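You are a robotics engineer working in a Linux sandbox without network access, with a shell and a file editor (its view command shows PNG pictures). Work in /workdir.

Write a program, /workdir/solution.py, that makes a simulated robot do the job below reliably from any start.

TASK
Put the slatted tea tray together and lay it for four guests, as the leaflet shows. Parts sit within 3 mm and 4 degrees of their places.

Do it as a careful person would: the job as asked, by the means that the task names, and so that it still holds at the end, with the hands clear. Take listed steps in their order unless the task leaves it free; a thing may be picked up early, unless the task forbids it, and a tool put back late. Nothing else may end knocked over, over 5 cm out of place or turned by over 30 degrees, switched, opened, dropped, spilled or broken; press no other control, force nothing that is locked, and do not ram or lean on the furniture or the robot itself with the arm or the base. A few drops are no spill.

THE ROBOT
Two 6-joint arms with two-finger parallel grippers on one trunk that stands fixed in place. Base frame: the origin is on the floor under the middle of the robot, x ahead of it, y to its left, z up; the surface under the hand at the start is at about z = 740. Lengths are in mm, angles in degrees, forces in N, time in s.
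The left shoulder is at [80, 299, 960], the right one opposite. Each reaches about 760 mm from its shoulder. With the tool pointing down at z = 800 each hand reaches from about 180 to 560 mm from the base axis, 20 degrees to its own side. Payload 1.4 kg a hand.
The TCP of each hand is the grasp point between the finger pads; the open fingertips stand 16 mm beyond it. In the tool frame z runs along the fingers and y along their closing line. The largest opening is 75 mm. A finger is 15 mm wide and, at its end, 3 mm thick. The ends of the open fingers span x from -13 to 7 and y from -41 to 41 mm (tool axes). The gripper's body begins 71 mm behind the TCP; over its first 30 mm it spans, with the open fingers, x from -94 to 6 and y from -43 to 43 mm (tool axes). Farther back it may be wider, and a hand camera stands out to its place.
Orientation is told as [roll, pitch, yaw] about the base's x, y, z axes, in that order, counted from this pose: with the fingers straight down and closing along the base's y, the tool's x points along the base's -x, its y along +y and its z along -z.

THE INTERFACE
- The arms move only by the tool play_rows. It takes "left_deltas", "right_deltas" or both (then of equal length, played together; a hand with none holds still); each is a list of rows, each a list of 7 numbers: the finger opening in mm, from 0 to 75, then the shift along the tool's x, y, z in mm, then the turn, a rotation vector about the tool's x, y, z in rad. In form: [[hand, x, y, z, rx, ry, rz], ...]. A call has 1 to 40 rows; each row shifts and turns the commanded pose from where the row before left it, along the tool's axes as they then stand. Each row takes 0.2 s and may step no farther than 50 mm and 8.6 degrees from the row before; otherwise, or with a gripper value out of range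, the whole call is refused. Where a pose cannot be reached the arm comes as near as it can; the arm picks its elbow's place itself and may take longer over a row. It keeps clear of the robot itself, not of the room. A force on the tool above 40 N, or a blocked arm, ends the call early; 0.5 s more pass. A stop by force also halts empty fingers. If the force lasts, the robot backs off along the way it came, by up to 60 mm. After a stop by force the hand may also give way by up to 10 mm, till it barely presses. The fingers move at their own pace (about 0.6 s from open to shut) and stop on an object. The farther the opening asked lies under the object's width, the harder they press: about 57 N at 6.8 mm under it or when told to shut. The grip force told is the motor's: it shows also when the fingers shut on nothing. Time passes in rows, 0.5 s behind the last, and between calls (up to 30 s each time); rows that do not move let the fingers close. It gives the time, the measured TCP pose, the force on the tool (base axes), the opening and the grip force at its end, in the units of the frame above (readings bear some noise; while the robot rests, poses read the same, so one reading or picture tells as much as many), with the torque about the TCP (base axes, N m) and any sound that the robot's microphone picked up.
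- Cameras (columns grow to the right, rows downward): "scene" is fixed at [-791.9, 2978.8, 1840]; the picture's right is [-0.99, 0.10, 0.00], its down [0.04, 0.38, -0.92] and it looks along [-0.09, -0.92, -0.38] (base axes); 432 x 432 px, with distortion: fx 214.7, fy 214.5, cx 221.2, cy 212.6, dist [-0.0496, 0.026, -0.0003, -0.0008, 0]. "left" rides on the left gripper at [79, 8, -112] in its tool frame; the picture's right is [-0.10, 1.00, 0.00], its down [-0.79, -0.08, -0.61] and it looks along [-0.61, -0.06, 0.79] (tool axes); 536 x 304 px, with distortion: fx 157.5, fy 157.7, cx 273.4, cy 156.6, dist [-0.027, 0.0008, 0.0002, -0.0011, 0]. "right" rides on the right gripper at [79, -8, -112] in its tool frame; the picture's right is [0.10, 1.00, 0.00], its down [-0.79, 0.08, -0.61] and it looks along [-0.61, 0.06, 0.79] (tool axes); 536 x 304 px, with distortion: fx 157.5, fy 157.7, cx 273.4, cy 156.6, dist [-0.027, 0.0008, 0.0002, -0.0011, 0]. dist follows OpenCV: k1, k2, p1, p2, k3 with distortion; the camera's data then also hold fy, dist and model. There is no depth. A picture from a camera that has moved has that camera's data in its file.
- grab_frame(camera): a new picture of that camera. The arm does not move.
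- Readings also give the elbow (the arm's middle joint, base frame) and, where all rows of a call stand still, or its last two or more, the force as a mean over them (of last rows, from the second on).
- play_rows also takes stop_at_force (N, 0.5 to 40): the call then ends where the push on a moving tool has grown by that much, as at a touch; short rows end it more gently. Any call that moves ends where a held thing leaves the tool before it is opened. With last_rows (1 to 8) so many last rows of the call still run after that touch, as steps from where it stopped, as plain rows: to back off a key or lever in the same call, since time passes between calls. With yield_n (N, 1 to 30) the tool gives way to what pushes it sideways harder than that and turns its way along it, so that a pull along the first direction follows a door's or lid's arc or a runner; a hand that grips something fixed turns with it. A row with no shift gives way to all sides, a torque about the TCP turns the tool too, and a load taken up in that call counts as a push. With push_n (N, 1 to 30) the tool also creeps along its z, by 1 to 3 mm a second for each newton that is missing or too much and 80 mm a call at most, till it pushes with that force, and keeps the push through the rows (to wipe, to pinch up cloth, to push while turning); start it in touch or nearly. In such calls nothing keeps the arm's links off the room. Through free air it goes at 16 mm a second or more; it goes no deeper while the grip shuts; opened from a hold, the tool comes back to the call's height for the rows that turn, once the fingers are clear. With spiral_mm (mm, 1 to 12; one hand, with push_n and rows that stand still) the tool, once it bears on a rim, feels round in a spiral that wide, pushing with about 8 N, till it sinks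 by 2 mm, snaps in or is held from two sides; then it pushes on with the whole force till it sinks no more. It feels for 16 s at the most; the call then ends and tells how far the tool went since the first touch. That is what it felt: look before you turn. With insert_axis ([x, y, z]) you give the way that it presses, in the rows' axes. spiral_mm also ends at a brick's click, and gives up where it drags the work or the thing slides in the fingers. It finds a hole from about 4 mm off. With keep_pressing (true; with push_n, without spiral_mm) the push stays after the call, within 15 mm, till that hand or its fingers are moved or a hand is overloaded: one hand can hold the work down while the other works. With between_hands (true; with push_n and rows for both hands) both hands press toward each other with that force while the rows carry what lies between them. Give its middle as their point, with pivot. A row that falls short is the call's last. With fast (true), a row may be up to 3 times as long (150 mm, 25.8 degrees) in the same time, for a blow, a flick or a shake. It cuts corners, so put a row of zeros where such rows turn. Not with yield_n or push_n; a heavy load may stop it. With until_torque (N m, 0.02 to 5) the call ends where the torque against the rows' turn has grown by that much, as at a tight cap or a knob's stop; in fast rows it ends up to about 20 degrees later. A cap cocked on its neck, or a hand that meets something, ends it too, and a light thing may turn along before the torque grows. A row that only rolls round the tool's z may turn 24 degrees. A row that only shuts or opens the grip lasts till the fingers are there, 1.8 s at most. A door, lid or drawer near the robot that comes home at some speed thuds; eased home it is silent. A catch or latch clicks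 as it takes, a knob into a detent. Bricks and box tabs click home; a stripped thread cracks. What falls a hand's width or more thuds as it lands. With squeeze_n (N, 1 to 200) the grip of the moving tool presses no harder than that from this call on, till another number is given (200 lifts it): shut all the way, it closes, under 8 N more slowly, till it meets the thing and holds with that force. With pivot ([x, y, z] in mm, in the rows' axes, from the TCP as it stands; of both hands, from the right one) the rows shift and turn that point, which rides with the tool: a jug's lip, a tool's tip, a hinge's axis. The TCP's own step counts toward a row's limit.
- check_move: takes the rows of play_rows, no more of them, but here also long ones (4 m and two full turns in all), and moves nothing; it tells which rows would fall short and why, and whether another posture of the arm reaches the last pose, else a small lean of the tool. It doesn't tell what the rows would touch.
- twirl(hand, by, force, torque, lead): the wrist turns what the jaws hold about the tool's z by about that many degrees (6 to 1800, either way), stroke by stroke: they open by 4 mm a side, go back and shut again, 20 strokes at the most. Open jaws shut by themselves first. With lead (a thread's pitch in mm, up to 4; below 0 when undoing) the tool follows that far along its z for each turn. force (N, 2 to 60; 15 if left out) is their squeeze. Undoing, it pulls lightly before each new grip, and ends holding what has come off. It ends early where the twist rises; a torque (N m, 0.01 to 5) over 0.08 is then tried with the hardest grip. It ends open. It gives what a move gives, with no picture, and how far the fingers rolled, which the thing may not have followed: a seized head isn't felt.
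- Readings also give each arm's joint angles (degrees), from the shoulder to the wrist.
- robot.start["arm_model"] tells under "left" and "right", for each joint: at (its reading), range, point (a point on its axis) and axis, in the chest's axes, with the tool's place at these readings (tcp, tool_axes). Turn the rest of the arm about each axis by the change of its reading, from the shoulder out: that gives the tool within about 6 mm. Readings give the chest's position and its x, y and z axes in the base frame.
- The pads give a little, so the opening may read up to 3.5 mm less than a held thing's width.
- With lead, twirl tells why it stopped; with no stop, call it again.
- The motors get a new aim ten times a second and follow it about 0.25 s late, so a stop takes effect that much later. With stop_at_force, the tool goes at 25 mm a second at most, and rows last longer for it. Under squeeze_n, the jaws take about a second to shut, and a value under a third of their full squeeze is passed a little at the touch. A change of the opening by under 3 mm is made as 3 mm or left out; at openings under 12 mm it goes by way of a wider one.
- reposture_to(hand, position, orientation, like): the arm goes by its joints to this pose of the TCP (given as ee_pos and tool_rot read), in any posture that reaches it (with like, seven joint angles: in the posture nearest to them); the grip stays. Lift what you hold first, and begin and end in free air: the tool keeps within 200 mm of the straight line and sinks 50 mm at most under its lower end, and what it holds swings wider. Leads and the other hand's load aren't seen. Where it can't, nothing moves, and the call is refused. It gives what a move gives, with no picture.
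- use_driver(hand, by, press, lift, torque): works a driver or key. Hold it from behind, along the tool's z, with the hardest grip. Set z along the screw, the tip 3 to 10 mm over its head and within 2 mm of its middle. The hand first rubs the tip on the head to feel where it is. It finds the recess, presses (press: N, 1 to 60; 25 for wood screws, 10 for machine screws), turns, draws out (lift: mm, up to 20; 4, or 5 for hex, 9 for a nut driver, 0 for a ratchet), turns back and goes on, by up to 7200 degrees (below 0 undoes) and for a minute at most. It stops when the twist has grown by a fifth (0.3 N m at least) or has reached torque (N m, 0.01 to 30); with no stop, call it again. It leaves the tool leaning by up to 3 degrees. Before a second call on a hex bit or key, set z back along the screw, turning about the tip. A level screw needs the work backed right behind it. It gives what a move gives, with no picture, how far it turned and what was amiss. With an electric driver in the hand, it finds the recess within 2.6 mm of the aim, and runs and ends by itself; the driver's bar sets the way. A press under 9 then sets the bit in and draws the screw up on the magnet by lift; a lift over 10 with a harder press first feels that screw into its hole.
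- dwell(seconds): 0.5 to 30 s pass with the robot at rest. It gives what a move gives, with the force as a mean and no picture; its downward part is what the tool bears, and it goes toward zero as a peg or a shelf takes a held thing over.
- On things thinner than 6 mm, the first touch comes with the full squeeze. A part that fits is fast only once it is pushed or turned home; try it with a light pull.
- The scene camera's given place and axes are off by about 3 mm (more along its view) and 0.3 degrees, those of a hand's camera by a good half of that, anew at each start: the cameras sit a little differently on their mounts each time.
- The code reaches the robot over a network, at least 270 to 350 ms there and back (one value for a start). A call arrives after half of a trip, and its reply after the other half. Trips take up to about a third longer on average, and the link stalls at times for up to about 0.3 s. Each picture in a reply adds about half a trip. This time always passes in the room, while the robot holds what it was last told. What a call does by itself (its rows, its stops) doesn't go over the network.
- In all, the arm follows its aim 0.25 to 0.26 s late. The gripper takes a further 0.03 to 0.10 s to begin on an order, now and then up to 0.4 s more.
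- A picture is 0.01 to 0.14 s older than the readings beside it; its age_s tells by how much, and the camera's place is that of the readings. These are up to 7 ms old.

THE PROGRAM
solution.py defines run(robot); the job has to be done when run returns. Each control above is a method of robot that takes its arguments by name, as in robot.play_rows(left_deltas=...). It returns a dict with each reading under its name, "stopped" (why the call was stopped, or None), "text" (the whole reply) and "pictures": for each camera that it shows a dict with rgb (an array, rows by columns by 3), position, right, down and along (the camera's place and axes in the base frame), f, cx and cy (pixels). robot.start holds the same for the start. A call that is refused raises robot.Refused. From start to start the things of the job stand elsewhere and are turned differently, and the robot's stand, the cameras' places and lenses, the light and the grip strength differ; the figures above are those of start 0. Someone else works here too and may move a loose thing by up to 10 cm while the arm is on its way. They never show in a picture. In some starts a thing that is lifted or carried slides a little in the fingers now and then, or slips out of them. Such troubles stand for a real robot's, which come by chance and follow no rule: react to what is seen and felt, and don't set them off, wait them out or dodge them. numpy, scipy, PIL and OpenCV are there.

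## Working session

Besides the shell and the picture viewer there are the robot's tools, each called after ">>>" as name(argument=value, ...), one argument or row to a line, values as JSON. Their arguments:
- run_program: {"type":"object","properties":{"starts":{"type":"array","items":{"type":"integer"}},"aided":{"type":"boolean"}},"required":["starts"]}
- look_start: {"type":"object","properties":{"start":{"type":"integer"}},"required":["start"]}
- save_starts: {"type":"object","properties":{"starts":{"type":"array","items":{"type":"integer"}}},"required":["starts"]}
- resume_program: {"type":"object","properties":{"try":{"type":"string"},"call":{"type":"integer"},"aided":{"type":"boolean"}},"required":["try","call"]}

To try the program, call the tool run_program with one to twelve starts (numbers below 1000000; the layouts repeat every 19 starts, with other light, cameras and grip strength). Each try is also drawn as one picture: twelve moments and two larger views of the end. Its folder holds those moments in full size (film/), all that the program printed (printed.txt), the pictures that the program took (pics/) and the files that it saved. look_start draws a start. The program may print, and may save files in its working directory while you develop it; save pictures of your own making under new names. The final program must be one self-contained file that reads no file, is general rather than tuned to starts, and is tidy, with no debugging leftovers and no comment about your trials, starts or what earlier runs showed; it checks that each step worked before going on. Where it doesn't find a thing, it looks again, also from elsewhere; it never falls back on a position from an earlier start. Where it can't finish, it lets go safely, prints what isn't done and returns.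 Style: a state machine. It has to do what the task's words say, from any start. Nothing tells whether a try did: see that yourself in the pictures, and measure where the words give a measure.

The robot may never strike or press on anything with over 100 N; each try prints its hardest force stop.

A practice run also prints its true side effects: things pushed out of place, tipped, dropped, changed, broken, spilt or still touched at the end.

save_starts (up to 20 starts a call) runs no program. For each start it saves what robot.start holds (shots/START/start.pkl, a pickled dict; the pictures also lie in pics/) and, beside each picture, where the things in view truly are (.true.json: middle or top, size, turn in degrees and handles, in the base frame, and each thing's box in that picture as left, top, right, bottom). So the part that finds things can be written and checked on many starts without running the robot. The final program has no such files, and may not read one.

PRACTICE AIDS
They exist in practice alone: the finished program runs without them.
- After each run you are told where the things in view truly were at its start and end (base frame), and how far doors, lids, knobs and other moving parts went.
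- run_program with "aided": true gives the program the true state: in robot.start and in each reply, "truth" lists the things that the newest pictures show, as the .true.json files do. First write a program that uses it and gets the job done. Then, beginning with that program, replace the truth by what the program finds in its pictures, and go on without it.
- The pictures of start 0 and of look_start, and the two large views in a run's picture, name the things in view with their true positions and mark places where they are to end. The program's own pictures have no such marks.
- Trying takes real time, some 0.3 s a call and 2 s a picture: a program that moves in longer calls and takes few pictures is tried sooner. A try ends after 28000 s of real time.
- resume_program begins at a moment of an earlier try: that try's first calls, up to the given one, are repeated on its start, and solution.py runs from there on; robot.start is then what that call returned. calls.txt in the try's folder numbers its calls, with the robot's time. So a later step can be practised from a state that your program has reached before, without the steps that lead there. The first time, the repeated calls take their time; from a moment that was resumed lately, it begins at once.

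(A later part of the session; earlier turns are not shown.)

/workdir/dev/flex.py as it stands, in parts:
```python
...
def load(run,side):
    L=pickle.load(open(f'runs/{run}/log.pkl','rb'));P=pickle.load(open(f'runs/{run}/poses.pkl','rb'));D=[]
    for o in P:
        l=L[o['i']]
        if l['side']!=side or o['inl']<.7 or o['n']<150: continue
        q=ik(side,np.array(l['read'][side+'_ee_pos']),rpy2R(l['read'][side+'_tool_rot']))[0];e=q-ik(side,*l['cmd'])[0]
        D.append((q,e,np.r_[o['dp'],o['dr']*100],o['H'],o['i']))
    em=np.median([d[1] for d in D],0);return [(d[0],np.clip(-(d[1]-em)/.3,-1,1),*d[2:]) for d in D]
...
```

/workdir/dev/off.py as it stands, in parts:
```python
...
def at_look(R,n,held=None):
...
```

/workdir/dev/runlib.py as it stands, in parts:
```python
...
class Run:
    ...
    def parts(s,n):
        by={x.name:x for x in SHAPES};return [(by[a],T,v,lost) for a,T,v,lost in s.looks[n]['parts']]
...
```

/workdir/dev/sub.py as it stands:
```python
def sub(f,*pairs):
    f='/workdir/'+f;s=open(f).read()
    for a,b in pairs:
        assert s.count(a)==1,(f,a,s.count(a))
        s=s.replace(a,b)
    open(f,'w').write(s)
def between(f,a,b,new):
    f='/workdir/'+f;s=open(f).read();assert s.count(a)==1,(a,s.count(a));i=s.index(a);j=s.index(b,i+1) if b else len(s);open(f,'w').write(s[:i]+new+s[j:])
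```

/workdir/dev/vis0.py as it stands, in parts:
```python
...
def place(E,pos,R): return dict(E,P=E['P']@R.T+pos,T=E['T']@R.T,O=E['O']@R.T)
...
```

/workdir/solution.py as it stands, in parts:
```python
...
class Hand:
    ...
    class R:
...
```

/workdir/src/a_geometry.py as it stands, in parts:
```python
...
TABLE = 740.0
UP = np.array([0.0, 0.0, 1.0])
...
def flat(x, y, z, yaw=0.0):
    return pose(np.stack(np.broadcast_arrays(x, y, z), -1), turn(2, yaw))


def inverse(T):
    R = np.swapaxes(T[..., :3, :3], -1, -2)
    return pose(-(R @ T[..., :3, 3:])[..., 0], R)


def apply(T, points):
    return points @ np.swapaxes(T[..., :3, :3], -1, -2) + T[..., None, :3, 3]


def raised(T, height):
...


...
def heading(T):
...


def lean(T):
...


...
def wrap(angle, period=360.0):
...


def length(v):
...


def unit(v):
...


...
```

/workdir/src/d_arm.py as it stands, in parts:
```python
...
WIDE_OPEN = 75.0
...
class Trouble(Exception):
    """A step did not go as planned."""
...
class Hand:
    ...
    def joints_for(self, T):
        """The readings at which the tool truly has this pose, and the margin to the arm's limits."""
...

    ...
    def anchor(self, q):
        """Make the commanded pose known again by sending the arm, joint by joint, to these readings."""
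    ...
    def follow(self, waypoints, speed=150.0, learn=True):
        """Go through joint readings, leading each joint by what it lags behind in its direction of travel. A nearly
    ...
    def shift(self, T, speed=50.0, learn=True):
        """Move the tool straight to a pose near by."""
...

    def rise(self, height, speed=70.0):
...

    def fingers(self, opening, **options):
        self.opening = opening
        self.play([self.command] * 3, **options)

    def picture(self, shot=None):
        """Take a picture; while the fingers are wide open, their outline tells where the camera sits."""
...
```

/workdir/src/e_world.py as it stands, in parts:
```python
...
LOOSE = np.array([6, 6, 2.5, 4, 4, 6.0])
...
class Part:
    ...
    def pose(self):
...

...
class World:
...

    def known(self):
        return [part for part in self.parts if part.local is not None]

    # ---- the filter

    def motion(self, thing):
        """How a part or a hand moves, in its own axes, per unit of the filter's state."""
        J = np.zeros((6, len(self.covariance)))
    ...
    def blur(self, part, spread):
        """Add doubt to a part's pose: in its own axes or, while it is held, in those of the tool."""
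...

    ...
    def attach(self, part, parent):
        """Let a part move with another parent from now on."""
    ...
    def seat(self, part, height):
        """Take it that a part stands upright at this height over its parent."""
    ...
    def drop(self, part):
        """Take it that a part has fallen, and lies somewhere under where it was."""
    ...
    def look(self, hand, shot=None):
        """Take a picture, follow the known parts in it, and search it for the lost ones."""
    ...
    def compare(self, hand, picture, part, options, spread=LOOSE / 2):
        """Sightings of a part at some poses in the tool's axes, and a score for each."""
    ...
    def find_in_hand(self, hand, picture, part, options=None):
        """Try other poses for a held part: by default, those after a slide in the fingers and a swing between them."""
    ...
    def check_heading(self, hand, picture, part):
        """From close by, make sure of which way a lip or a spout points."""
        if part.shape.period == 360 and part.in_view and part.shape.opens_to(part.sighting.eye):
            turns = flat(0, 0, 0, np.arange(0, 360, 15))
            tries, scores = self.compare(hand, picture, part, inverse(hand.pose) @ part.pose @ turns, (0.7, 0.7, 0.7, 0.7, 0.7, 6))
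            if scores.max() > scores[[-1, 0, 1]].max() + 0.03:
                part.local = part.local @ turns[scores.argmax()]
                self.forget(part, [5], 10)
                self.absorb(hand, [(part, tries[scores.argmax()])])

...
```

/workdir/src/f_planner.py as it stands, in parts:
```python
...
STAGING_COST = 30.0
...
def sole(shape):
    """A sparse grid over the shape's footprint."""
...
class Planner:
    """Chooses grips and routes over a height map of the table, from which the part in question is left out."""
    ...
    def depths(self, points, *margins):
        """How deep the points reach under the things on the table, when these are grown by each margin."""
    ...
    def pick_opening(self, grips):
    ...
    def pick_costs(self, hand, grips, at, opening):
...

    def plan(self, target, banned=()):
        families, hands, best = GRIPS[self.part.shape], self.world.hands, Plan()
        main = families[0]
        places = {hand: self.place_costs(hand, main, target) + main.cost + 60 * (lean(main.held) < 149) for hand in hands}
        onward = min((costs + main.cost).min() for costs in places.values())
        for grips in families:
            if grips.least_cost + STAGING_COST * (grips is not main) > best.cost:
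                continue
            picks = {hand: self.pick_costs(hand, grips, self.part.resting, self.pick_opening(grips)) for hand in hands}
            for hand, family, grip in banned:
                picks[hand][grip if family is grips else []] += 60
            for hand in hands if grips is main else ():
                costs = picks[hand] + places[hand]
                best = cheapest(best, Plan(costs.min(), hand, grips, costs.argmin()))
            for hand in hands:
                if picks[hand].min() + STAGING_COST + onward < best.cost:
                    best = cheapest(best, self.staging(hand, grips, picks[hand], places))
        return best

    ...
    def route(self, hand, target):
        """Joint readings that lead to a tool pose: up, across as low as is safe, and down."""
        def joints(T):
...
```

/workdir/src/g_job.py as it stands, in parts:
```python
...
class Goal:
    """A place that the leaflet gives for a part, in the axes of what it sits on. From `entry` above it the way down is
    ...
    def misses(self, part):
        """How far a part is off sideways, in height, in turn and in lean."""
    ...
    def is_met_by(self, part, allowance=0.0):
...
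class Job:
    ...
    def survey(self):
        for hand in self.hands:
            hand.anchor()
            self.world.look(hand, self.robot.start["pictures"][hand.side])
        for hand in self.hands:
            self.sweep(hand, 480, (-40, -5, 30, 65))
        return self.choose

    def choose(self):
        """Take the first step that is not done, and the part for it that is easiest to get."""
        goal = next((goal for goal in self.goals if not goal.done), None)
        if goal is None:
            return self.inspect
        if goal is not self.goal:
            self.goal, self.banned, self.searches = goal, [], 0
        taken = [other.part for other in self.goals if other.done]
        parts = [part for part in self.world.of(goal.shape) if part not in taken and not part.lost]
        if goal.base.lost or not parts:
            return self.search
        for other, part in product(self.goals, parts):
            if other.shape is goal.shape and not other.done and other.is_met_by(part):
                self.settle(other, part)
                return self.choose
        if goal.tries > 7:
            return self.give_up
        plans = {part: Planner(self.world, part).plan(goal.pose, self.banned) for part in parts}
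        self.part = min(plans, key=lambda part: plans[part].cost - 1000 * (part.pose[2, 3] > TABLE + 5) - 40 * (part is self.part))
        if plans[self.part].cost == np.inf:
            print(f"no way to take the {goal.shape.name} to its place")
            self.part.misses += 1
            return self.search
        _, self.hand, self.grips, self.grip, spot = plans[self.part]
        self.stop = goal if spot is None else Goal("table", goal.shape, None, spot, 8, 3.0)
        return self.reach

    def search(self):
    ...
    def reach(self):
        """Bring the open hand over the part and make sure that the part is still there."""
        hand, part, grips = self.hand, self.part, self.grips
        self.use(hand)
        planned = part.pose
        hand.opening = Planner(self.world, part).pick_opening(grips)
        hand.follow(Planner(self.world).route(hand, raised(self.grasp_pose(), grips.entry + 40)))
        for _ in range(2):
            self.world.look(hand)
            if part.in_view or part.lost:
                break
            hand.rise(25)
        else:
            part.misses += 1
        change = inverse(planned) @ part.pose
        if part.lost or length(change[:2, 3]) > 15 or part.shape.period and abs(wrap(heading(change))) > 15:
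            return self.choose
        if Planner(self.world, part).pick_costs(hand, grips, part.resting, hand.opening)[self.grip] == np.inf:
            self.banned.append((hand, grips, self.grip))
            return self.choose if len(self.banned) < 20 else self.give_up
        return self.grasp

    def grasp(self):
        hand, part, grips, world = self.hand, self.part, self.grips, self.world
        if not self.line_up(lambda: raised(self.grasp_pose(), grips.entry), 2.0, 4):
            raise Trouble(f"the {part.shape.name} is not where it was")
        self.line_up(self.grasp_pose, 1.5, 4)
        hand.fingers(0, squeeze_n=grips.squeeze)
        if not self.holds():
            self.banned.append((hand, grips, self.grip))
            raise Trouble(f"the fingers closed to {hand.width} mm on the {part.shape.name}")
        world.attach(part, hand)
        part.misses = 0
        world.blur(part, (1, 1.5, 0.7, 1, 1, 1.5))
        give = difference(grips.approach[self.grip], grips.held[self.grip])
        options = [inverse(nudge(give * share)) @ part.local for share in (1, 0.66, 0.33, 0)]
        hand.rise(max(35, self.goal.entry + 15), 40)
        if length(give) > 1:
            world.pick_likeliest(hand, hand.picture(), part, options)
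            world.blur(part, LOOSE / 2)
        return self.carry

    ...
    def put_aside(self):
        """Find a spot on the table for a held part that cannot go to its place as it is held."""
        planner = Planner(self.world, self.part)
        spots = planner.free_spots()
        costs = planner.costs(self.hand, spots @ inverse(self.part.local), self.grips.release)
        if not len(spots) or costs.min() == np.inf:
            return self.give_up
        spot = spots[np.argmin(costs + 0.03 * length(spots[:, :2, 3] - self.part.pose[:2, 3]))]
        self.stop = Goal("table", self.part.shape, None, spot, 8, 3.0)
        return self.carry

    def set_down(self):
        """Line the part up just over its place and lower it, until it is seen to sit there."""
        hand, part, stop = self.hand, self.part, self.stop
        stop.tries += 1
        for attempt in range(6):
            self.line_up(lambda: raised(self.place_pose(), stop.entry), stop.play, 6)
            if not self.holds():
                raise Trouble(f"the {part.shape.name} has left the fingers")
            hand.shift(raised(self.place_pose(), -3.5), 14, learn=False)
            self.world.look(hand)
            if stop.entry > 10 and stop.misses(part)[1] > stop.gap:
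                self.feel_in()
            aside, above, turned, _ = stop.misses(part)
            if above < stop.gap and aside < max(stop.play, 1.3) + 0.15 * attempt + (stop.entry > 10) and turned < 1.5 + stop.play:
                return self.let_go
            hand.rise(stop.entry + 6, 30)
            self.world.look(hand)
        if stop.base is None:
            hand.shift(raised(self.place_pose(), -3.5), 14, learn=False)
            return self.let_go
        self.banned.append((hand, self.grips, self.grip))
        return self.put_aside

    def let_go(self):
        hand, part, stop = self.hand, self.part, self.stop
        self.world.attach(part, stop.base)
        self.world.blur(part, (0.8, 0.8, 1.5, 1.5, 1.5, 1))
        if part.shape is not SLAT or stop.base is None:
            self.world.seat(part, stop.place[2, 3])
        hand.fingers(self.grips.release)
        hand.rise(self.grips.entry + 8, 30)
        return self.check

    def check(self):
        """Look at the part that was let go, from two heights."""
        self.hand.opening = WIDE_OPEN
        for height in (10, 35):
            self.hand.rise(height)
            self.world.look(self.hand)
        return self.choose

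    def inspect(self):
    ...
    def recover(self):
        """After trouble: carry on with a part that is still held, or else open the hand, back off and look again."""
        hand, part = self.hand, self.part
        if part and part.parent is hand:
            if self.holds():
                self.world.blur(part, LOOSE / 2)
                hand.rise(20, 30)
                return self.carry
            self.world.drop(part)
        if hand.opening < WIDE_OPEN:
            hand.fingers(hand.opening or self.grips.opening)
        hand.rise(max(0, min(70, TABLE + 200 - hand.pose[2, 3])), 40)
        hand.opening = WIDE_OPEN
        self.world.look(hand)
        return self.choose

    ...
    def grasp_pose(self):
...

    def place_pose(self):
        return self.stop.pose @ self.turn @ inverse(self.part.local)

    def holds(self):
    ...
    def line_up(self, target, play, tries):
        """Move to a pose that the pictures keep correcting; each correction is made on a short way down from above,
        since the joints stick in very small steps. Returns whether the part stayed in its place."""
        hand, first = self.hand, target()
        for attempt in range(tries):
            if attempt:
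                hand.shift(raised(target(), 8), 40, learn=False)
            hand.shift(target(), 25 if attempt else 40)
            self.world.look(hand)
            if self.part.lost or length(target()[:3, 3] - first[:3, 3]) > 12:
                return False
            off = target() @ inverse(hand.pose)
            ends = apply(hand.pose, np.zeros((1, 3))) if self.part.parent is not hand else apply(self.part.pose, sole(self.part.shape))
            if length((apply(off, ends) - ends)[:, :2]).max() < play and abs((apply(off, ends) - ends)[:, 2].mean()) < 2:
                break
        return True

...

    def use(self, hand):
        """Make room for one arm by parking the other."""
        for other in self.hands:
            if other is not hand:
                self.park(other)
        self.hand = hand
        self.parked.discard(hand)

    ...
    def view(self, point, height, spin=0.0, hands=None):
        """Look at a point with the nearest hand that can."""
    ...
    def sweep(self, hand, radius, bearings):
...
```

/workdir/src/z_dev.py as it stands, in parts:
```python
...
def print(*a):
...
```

View /workdir/v/a.png

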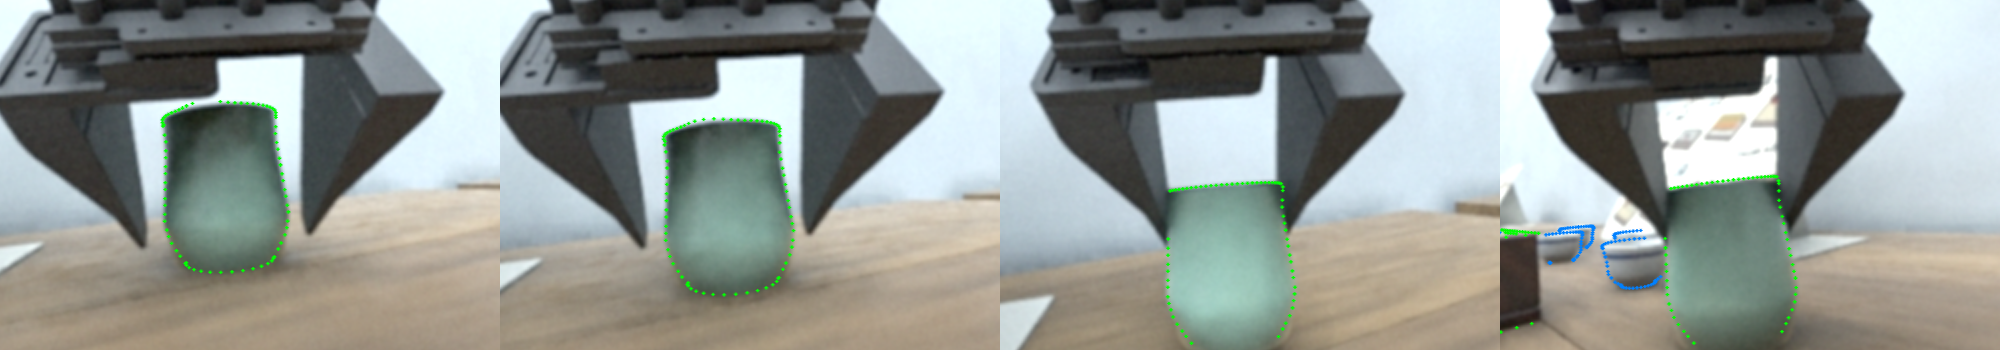

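```bash
cd /workdir && cat > /tmp/t.py <<'EOF'
import sys;sys.path.insert(0,'/workdir/dev')
from off import *
import re
for name in '020_start2 020_start4 020_start14 020_start18 020_start9 020_start8 013_start0 013_start16 013_start5'.split():
    try: R=Run(name)
    except Exception as e: print(name,e);continue
    for n,l in R.looks.items():
        if l['state'] not in('reach','check'): continue
        tool=(l['cam']@inverse(l['mount']))[:3,3]
        for sh in (PITCHER,):
            Ts=[T for a,T,v,lost in R.parts(n) if a is sh and length(T[:2,3]-tool[:2])<15 and v]
            ts=[t for t in l['truth'] or [] if NAME.get(t['name']) is sh]
            if not Ts or not ts: continue
            out=[]
            for wrong in (0,100,-45,180):
                W,h,pic=at_look(R,n);p=W.of(sh)[0];T=p.local;p.local=T@flat(0,0,0,wrong);W.look(h);t0=time.time();W.check_heading(h,pic,p);out.append(f'{wrap(heading(p.pose)-ts[0]["yaw"]):.0f}{"" if p.in_view else "-"}')
            W,h,pic=at_look(R,n);p=W.of(sh)[0];tr,sc=W.compare(h,pic,p,inverse(h.pose)@p.pose@flat(0,0,0,np.arange(0,360,15)),(0.7,0.7,0.7,0.7,0.7,6))
            print(name,n,l['state'],'est-true %.0f'%wrap(heading(Ts[0])-ts[0]['yaw']),out,'score %.2f vs %.2f'%(sc[[-1,0,1]].max(),sc[3:-2].max()),'%.1fs'%(time.time()-t0))
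EOF
python3 /tmp/t.py
```

```text
020_start2 339 reach est-true -4 ['-3', '-0', '0', '-1'] score 1.17 vs 0.98 0.4s
020_start2 359 check est-true -4 ['-4', '-1', '-0', '-0'] score 1.12 vs 0.94 0.4s
020_start2 361 check est-true -4 ['-4', '-2', '-1', '-1'] score 1.15 vs 0.96 0.4s
020_start2 364 reach est-true -4 ['-3', '-3', '-0', '-0'] score 1.18 vs 0.97 0.3s
020_start2 399 check est-true -4 ['-4', '-2', '-1', '-1'] score 1.12 vs 0.93 0.4s
020_start2 401 check est-true -4 ['-3', '-3', '-2', '-2'] score 1.17 vs 1.07 0.4s
020_start2 509 check est-true -1 ['164', '99-', '164', '179'] score 0.85 vs 0.83 0.3s
020_start2 511 check est-true -1 ['-1', '99-', '-1', '-1'] score 0.63 vs 0.56 0.3s
020_start2 818 reach est-true -1 ['-104', '-96', '-104', '179-'] score 0.56 vs 0.69 0.2s
020_start4 439 reach est-true 0 ['0', '2', '-2', '-2'] score 1.26 vs 1.06 0.4s
020_start4 489 check est-true -0 ['-0', '-2', '-5', '-0'] score 1.16 vs 0.95 0.4s
020_start4 491 check est-true 0 ['0', '1', '-3', '2'] score 1.15 vs 0.98 0.4s
020_start4 610 check est-true 0 ['0', '100-', '-45', '-180'] score 0.78 vs 0.72 0.4s
020_start4 612 check est-true 0 ['0', '100-', '-45', '-180'] score 0.98 vs 0.98 0.4s
020_start14 420 reach est-true 0 ['0', '-0', '-1', '-1'] score 1.14 vs 0.86 0.4s
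020_start14 452 check est-true 1 ['1', '-0', '-0', '-0'] score 1.13 vs 0.87 0.4s
020_start14 454 check est-true 1 ['1', '2', '2', '2'] score 1.12 vs 0.87 0.4s
020_start14 457 reach est-true 1 ['1', '-2', '-1', '-1'] score 1.17 vs 0.98 0.4s
020_start14 495 check est-true 1 ['1', '2', '3', '-0'] score 1.11 vs 0.93 0.3s
020_start14 497 check est-true 1 ['1', '-4', '-0', '-2'] score 1.14 vs 1.00 0.4s
020_start14 597 check est-true 1 ['1', '101-', '-44', '-179'] score 0.81 vs 0.81 0.3s
020_start14 599 check est-true 1 ['1', '101-', '-44', '-179'] score 0.59 vs 0.59 0.3s
020_start18 431 reach est-true 4 ['4', '3', '3', '4'] score 1.27 vs 1.07 0.4s
020_start18 448 check est-true 3 ['3', '4', '3', '2'] score 1.17 vs 1.01 0.4s
020_start18 450 check est-true 3 ['3', '5', '5', '5'] score 1.17 vs 1.00 0.4s
020_start18 605 check est-true 3 ['3', '103-', '-162', '-177'] score 0.96 vs 0.96 0.3s
020_start18 607 check est-true 3 ['3', '-152', '-42', '18'] score 0.89 vs 0.89 0.3s
020_start9 447 reach est-true -1 ['-1', '-1', '-0', '-0'] score 1.08 vs 0.91 0.4s
020_start9 476 check est-true -0 ['-1', '-1', '-1', '-1'] score 1.18 vs 0.91 0.4s
020_start9 478 check est-true -1 ['-1', '-1', '-1', '-2'] score 1.15 vs 0.95 0.3s
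020_start9 481 reach est-true -1 ['-1', '-0', '-1', '-1'] score 1.15 vs 0.96 0.4s
020_start9 525 check est-true -0 ['-0', '0', '-0', '-0'] score 1.13 vs 0.90 0.3s
020_start9 527 check est-true -0 ['0', '1', '-0', '-0'] score 1.14 vs 0.93 0.4s
020_start9 666 check est-true 1 ['166', '-94', '151', '-89'] score 0.72 vs 0.83 0.3s
020_start9 668 check est-true 1 ['-81', '101', '-44-', '2'] score 0.61 vs 0.56 0.3s
020_start8 393 reach est-true -165 ['2', '-0', '-2', '15'] score 0.97 vs 1.27 0.4s
013_start0 436 reach est-true 0 ['0', '1', '2', '2'] score 1.13 vs 0.93 0.3s
013_start0 465 check est-true -2 ['-2', '1', '3', '3'] score 1.13 vs 0.94 0.3s
013_start0 467 check est-true -2 ['-1', '1', '2', '2'] score 1.16 vs 0.97 0.3s
013_start0 470 reach est-true -1 ['-0', '1', '0', '1'] score 1.18 vs 0.92 0.3s
013_start0 529 check est-true 0 ['0', '0', '0', '-0'] score 1.08 vs 0.86 0.4s
013_start0 531 check est-true -0 ['-0', '-1', '1', '-0'] score 1.14 vs 0.92 0.3s
013_start0 618 check est-true 0 ['0', '-71', '-45-', '-77'] score 0.65 vs 0.75 0.3s
013_start16 358 reach est-true -2 ['-2', '-1', '-2', '-2'] score 1.13 vs 0.93 0.3s
013_start16 390 check est-true -1 ['-1', '-1', '-1', '-1'] score 1.13 vs 0.88 0.3s
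013_start16 392 check est-true -1 ['-1', '-1', '-2', '-2'] score 1.15 vs 0.93 0.3s
013_start16 522 check est-true -1 ['164', '99-', '164', '179'] score 0.97 vs 0.97 0.3s
013_start16 524 check est-true -1 ['-1', '99-', '-1', '-1'] score 0.78 vs 0.79 0.3s
013_start5 318 reach est-true 2 ['2', '3', '2', '3'] score 1.23 vs 0.98 0.4s
013_start5 341 check est-true -0 ['-0', '-1', '0', '0'] score 1.24 vs 0.99 0.4s
013_start5 343 check est-true 0 ['1', '2', '1', '1'] score 1.18 vs 0.94 0.4s
013_start5 499 check est-true 1 ['166', '101-', '166', '-179'] score 0.97 vs 0.92 0.3s
013_start5 501 check est-true 1 ['1', '-2', '0', '0'] score 0.88 vs 0.84 0.3s
```

```bash
cd /workdir && cat > /tmp/e.py <<'EOF'
import sys;sys.path.insert(0,'/workdir/dev')
from sub import *
sub('src/e_world.py',
('''            if scores.max() > scores[[-1, 0, 1]].max() + 0.03:
''','''            if scores.max() > max(1.02, scores[[-1, 0, 1]].max() + 0.06):
'''),
('''    def known(self):
        return [part for part in self.parts if part.local is not None]
''','''    def known(self):
        return [part for part in self.parts if part.local is not None]

    def load_on(self, base):
        """The lid or sieve that sits on a vessel, if there is one."""
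        return next((part for part in self.known() if part.parent is base and not part.lost), None)
'''))
sub('src/f_planner.py',
('''    def plan(self, target, banned=()):
        families,''','''    def plan(self, target, banned=(), direct=True):
        families,'''),
('''for hand in hands if grips is main else ():''','''for hand in hands if grips is main and direct else ():'''),
('''+ STAGING_COST * (grips is not main) > best.cost''','''+ STAGING_COST * (grips is not main) > best.cost'''),
)
sub('src/g_job.py',
('''            hand.anchor()
''','''            hand.anchor(hand.q)
'''),
('''            self.sweep(hand, 480, (-40, -5, 30, 65))
        return self.choose
''','''            self.sweep(hand, 480, (-40, -5, 30, 65))
        for spin in (-70, 70) if not self.world.frame.lost else ():
            self.view(self.world.frame.pose[:3, 3], 270, spin)
        return self.choose
'''),
('''        if plans[self.part].cost == np.inf:
            print(f"no way to take the {goal.shape.name} to its place")
            self.part.misses += 1
            return self.search
        _, self.hand, self.grips, self.grip, spot = plans[self.part]
        self.stop = goal if spot is None else Goal("table", goal.shape, None, spot, 8, 3.0)
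        return self.reach
''','''        plan, load = plans[self.part], self.world.load_on(self.part)
        if load:
            self.part, plan = load, Planner(self.world, load).plan(load.pose, self.banned, direct=False)
        if plan.cost == np.inf:
            print(f"no way to take the {self.part.shape.name} to its place")
            self.part.misses += 1
            return self.search
        _, hand, self.grips, self.grip, spot = plan
        self.stop = goal if spot is None else Goal("table", self.part.shape, None, spot, 8, 3.0)
        self.use(hand)
        return self.reach
'''),
('''        self.use(hand)
        planned = part.pose
        hand.opening = Planner(self.world, part).pick_opening(grips)
        hand.follow(Planner(self.world).route(hand, raised(self.grasp_pose(), grips.entry + 40)))
        for _ in range(2):
            self.world.look(hand)
            if part.in_view or part.lost:
''','''        planner, planned = Planner(self.world, part), part.pose
        hand.opening = planner.pick_opening(grips)
        expected = planner.pick_costs(hand, grips, part.resting, hand.opening)[self.grip]
        self.banned.append((hand, grips, self.grip))
        hand.follow(Planner(self.world).route(hand, raised(self.grasp_pose(), self.entry() + 40)))
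        for _ in range(2):
            self.world.check_heading(hand, self.world.look(hand), part)
            if part.in_view or part.lost:
'''),
('''abs(wrap(heading(change))) > 15:
            return self.choose
        if Planner(self.world, part).pick_costs(hand, grips, part.resting, hand.opening)[self.grip] == np.inf:
            self.banned.append((hand, grips, self.grip))
            return self.choose if len(self.banned) < 20 else self.give_up
        return self.grasp
''','''abs(wrap(heading(change))) > 15:
            self.banned.pop()
            return self.choose
        costs = Planner(self.world, part).pick_costs(hand, grips, part.resting, hand.opening)
        if costs[self.grip] == np.inf or costs[self.grip] > expected + 30 and len(self.banned) < 3:
            return self.choose if len(self.banned) < 20 else self.give_up
        return self.grasp
'''),
('''        if not self.line_up(lambda: raised(self.grasp_pose(), grips.entry), 2.0, 4):
''','''        if not self.line_up(lambda: raised(self.grasp_pose(), self.entry()), 2.0, 4):
'''),
('''            self.banned.append((hand, grips, self.grip))
            raise Trouble(f"the fingers closed to {hand.width} mm on the {part.shape.name}")
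        world.attach(part, hand)
''','''            raise Trouble(f"the fingers closed to {hand.width} mm on the {part.shape.name}")
        self.banned.pop()
        for goal in self.goals:
            goal.done &= goal.part is not part
        world.attach(part, hand)
'''),
('''            world.pick_likeliest(hand, hand.picture(), part, options)
            world.blur(part, LOOSE / 2)
''','''            part.local = options[0]
            world.find_in_hand(hand, hand.picture(), part, options)
            world.blur(part, LOOSE / 2)
'''),
('''        if not len(spots) or costs.min() == np.inf:
            return self.give_up
''','''        if not len(spots) or costs.min() == np.inf:
            self.lay_down()
            return self.check
'''),
('''        for attempt in range(6):
            self.line_up(lambda: raised(self.place_pose(), stop.entry), stop.play, 6)
            if not self.holds():
                raise Trouble(f"the {part.shape.name} has left the fingers")
''','''        for attempt in range(5):
            self.line_up(lambda: raised(self.place_pose(), stop.entry), stop.play, 6)
            if not self.holds():
                raise Trouble(f"the {part.shape.name} has left the fingers")
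            if hand.held_up and stop.base is None:
                return self.let_go
            if hand.held_up:
                hand.rise(30, 30)
                break
'''),
('''            if above < stop.gap and aside < max(stop.play, 1.3) + 0.15 * attempt + (stop.entry > 10) and turned < 1.5 + stop.play:
                return self.let_go
            hand.rise(stop.entry + 6, 30)
            self.world.look(hand)
        if stop.base is None:
            hand.shift(raised(self.place_pose(), -3.5), 14, learn=False)
            return self.let_go
''','''            if above < stop.gap and aside < max(stop.play, 1.3) + 0.15 * attempt + (stop.entry > 10) and turned < 1.5 + stop.play:
                return self.let_go
            if attempt >= 2 and stop.base is None or attempt == 4 and aside < 4 and above < 12:
                return self.let_go
            hand.rise(stop.entry + 6, 30)
            self.world.look(hand)
'''),
('''        self.world.attach(part, stop.base)
        self.world.blur(part, (0.8, 0.8, 1.5, 1.5, 1.5, 1))
        if part.shape is not SLAT or stop.base is None:
            self.world.seat(part, stop.place[2, 3])
        hand.fingers(self.grips.release)
        hand.rise(self.grips.entry + 8, 30)
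        return self.check
''','''        sits = stop.misses(part)[1] < stop.gap and not hand.held_up
        self.world.attach(part, stop.base)
        self.world.blur(part, (0.8, 0.8, 1.5, 1.5, 1.5, 1) if sits else LOOSE)
        if stop.entry < 10 or sits and part.shape is not SLAT:
            self.world.seat(part, stop.place[2, 3])
        hand.fingers(self.grips.release)
        hand.rise(self.grips.entry + 8, 30)
        return self.check
'''),
('''        """Look at the part that was let go, from two heights."""
        self.hand.opening = WIDE_OPEN
        for height in (10, 35):
            self.hand.rise(height)
            self.world.look(self.hand)
        return self.choose
''','''        """Look at the part that was let go from two heights and, if that leaves a doubt, from the sides."""
        hand, part, stop = self.hand, self.part, self.stop
        hand.opening = WIDE_OPEN
        for height in (10, 35):
            hand.rise(height)
            self.world.check_heading(hand, self.world.look(hand), part)
        for spin in (40, -40):
            if not part.in_view or stop.base and not stop.is_met_by(part):
                self.view(part.pose[:3, 3], 190, spin)
        return self.choose
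'''),
('''                hand.rise(20, 30)
                return self.carry
            self.world.drop(part)
        if hand.opening < WIDE_OPEN:
            hand.fingers(hand.opening or self.grips.opening)
        hand.rise(max(0, min(70, TABLE + 200 - hand.pose[2, 3])), 40)
''','''                hand.back_off(20)
                return self.carry
            self.world.drop(part)
        if hand.opening < WIDE_OPEN:
            hand.fingers(hand.opening or self.grips.opening)
        hand.back_off(np.clip(TABLE + 200 - hand.pose[2, 3], 0, 70))
'''),
('''        hand, part = self.hand, self.part
        if part and part.parent is hand:
            gap = -Planner(self.world, part).depths(apply(part.pose, sole(part.shape)), 0)[0]
            hand.shift(raised(hand.pose, -gap - 1), 25, learn=False)
            self.world.attach(part, None)
            hand.fingers(self.grips.release)
            hand.rise(self.grips.entry + 20, 30)
        return self.finish
''','''        if self.part and self.part.parent is self.hand:
            self.lay_down()
        return self.finish
'''),
('''    def place_pose(self):''','''    def entry(self):
        return self.grips.entry + 22 * (lean(self.part.pose) > 30)

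    def place_pose(self):'''),
('''            if self.part.lost or length(target()[:3, 3] - first[:3, 3]) > 12:
''','''            if hand.held_up or self.part.lost or length(target()[:3, 3] - first[:3, 3]) > 12:
'''),
('''    def use(self, hand):''','''    def lay_down(self):
        """Lower the held part, as it is, onto whatever is under it, and let it go."""
        hand, part = self.hand, self.part
        gap = -Planner(self.world, part).depths(apply(part.pose, part.shape.solid[::7]), 0)[0]
        hand.shift(raised(hand.pose, -gap - 1), 25, learn=False)
        self.world.drop(part)
        hand.fingers(self.grips.release)
        hand.rise(self.grips.entry + 20, 30)

    def use(self, hand):'''),
)
sub('src/d_arm.py',
('''    def fingers(self, opening, **options):''','''    def back_off(self, height):
        """Rise after a stop. A stretched arm reads forces that are not there, so it is drawn in by its joints."""
        if self.q[2] > 45:
            self.rise(height, 40)
        else:
            inward = unit((self.shoulder - self.pose[:3, 3]) * (1, 1, 0))
            self.anchor(self.joints_for(pose(height * (UP + 0.15 * inward)) @ self.pose)[0])

    def fingers(self, opening, **options):'''))
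EOF
python3 /tmp/e.py; python3 build.py; time python3 dev/plan.py
```

```text
0 8s slat5:la20(68)>l0 slat6:l38(79)>l0 pitche:r0(34)>l0 teapot:l30(35) lid:l20(25) cup2:l-10(16) cup3:l30(35) cup 4:?
1 5s slat6:r0(40)>l0 pitche:r-10(45)>l0 teapot:l38(59)>l0 lid:l30(35)
2 8s slat5:l-30(56)>l0 slat6:la0(105)>l0 pitche:l-20(33) teapot:la54(97)>l0 lid:l38(59)>l0 cup3:l30(37) cup 4:?
3 9s drippa:l30(59) slat1:l10(37) slat2:r0(52)>l20(20) slat3:r0(47)>l10 slat5:r-20(32) slat6:r10(33) teapot:lb58(154)>l30(35) lid:l38(98)>l30(35) cup1:r0(42)>l0 cup2:r30(35) cup3:r38(69)>r10 cup4:r58(107)>l0
4 6s slat6:la20(85)>l0 pitche:l20(20) teapot:l54(83)>l0 lid:l38(63)>l0 cup4:l30(44)
5 5s slat6:r38(71)>l0 pitche:l20(33) teapot:l30(57) sieve:r0(34)>l0 cup3:l20(20) cup4:l30(35)
6 7s slat6:r50(78)>l0 pitche:r0(33)>l0 teapot:l38(59)>l0 cup2:l-10(15) cup3:l20(20) cup4:l30(35)
7 5s slat6:l30(66)>l0 pitche:r0(34)>l0 teapot:la54(93)>l0 lid:l30(35) cup3:l30(35) cup 4:?
8 4s slat6:l20(20) pitche:la54(88)>l0 teapot:l20(20)
9 12s slat5:l-10(47) slat6:rb50(119)>l0 pitche:r0(37)>l0 teapot:l50(78)>l0 lid:l30(35) cup2:l10(17) cup3:l38(65)>l0 cup4:l38(67)>l0
10 6s slat5:l30(65)>l0 slat6:la0(88)>l0 teapot:l38(66)>l0 cup4:l-10(22)
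11 4s pitche:r20(20) teapot:l30(35) cup 4:?
12 7s slat5:l30(57)>l0 slat6:ra0(58)>l0 pitche:l20(20) teapot:l38(59)>l0 sieve:l38(60)>l0 cup3:l-10(17) cup 4:?
13 6s slat6:rb45(94)>r0 teapot:l30(35) cup4:r20(23)
14 7s slat5:l-20(36) slat6:l38(73)>l0 pitche:r0(39)>l0 teapot:l30(51)>l0 lid:l58(93)>l0 cup4:l30(35)
15 6s slat6:l38(73)>l0 pitche:r10(38)>l0 teapot:l30(37) lid:l45(67)>l0 cup3:l20(32) cup4:l30(35)
16 4s slat6:l0(48) teapot:l50(73)>l0 cup4:l30(47)
17 8s slat5:la0(63)>l0 slat6:l50(91)>l0 pitche:r10(39)>l0 teapot:l45(71)>l0 lid:l20(27)
18 16s slat5:la0(61)>l0 slat6:rb50(113)>l0 pitche:l20(20) teapot:la54(95)>l0 sieve:r0(36)>l0 lid:l30(35) cup1:l0(18) cup2:l20(20) cup3:l10(35) cup4:la61(129)>l0
real	2m15.539s
user	2m15.187s
sys	0m0.724s
```

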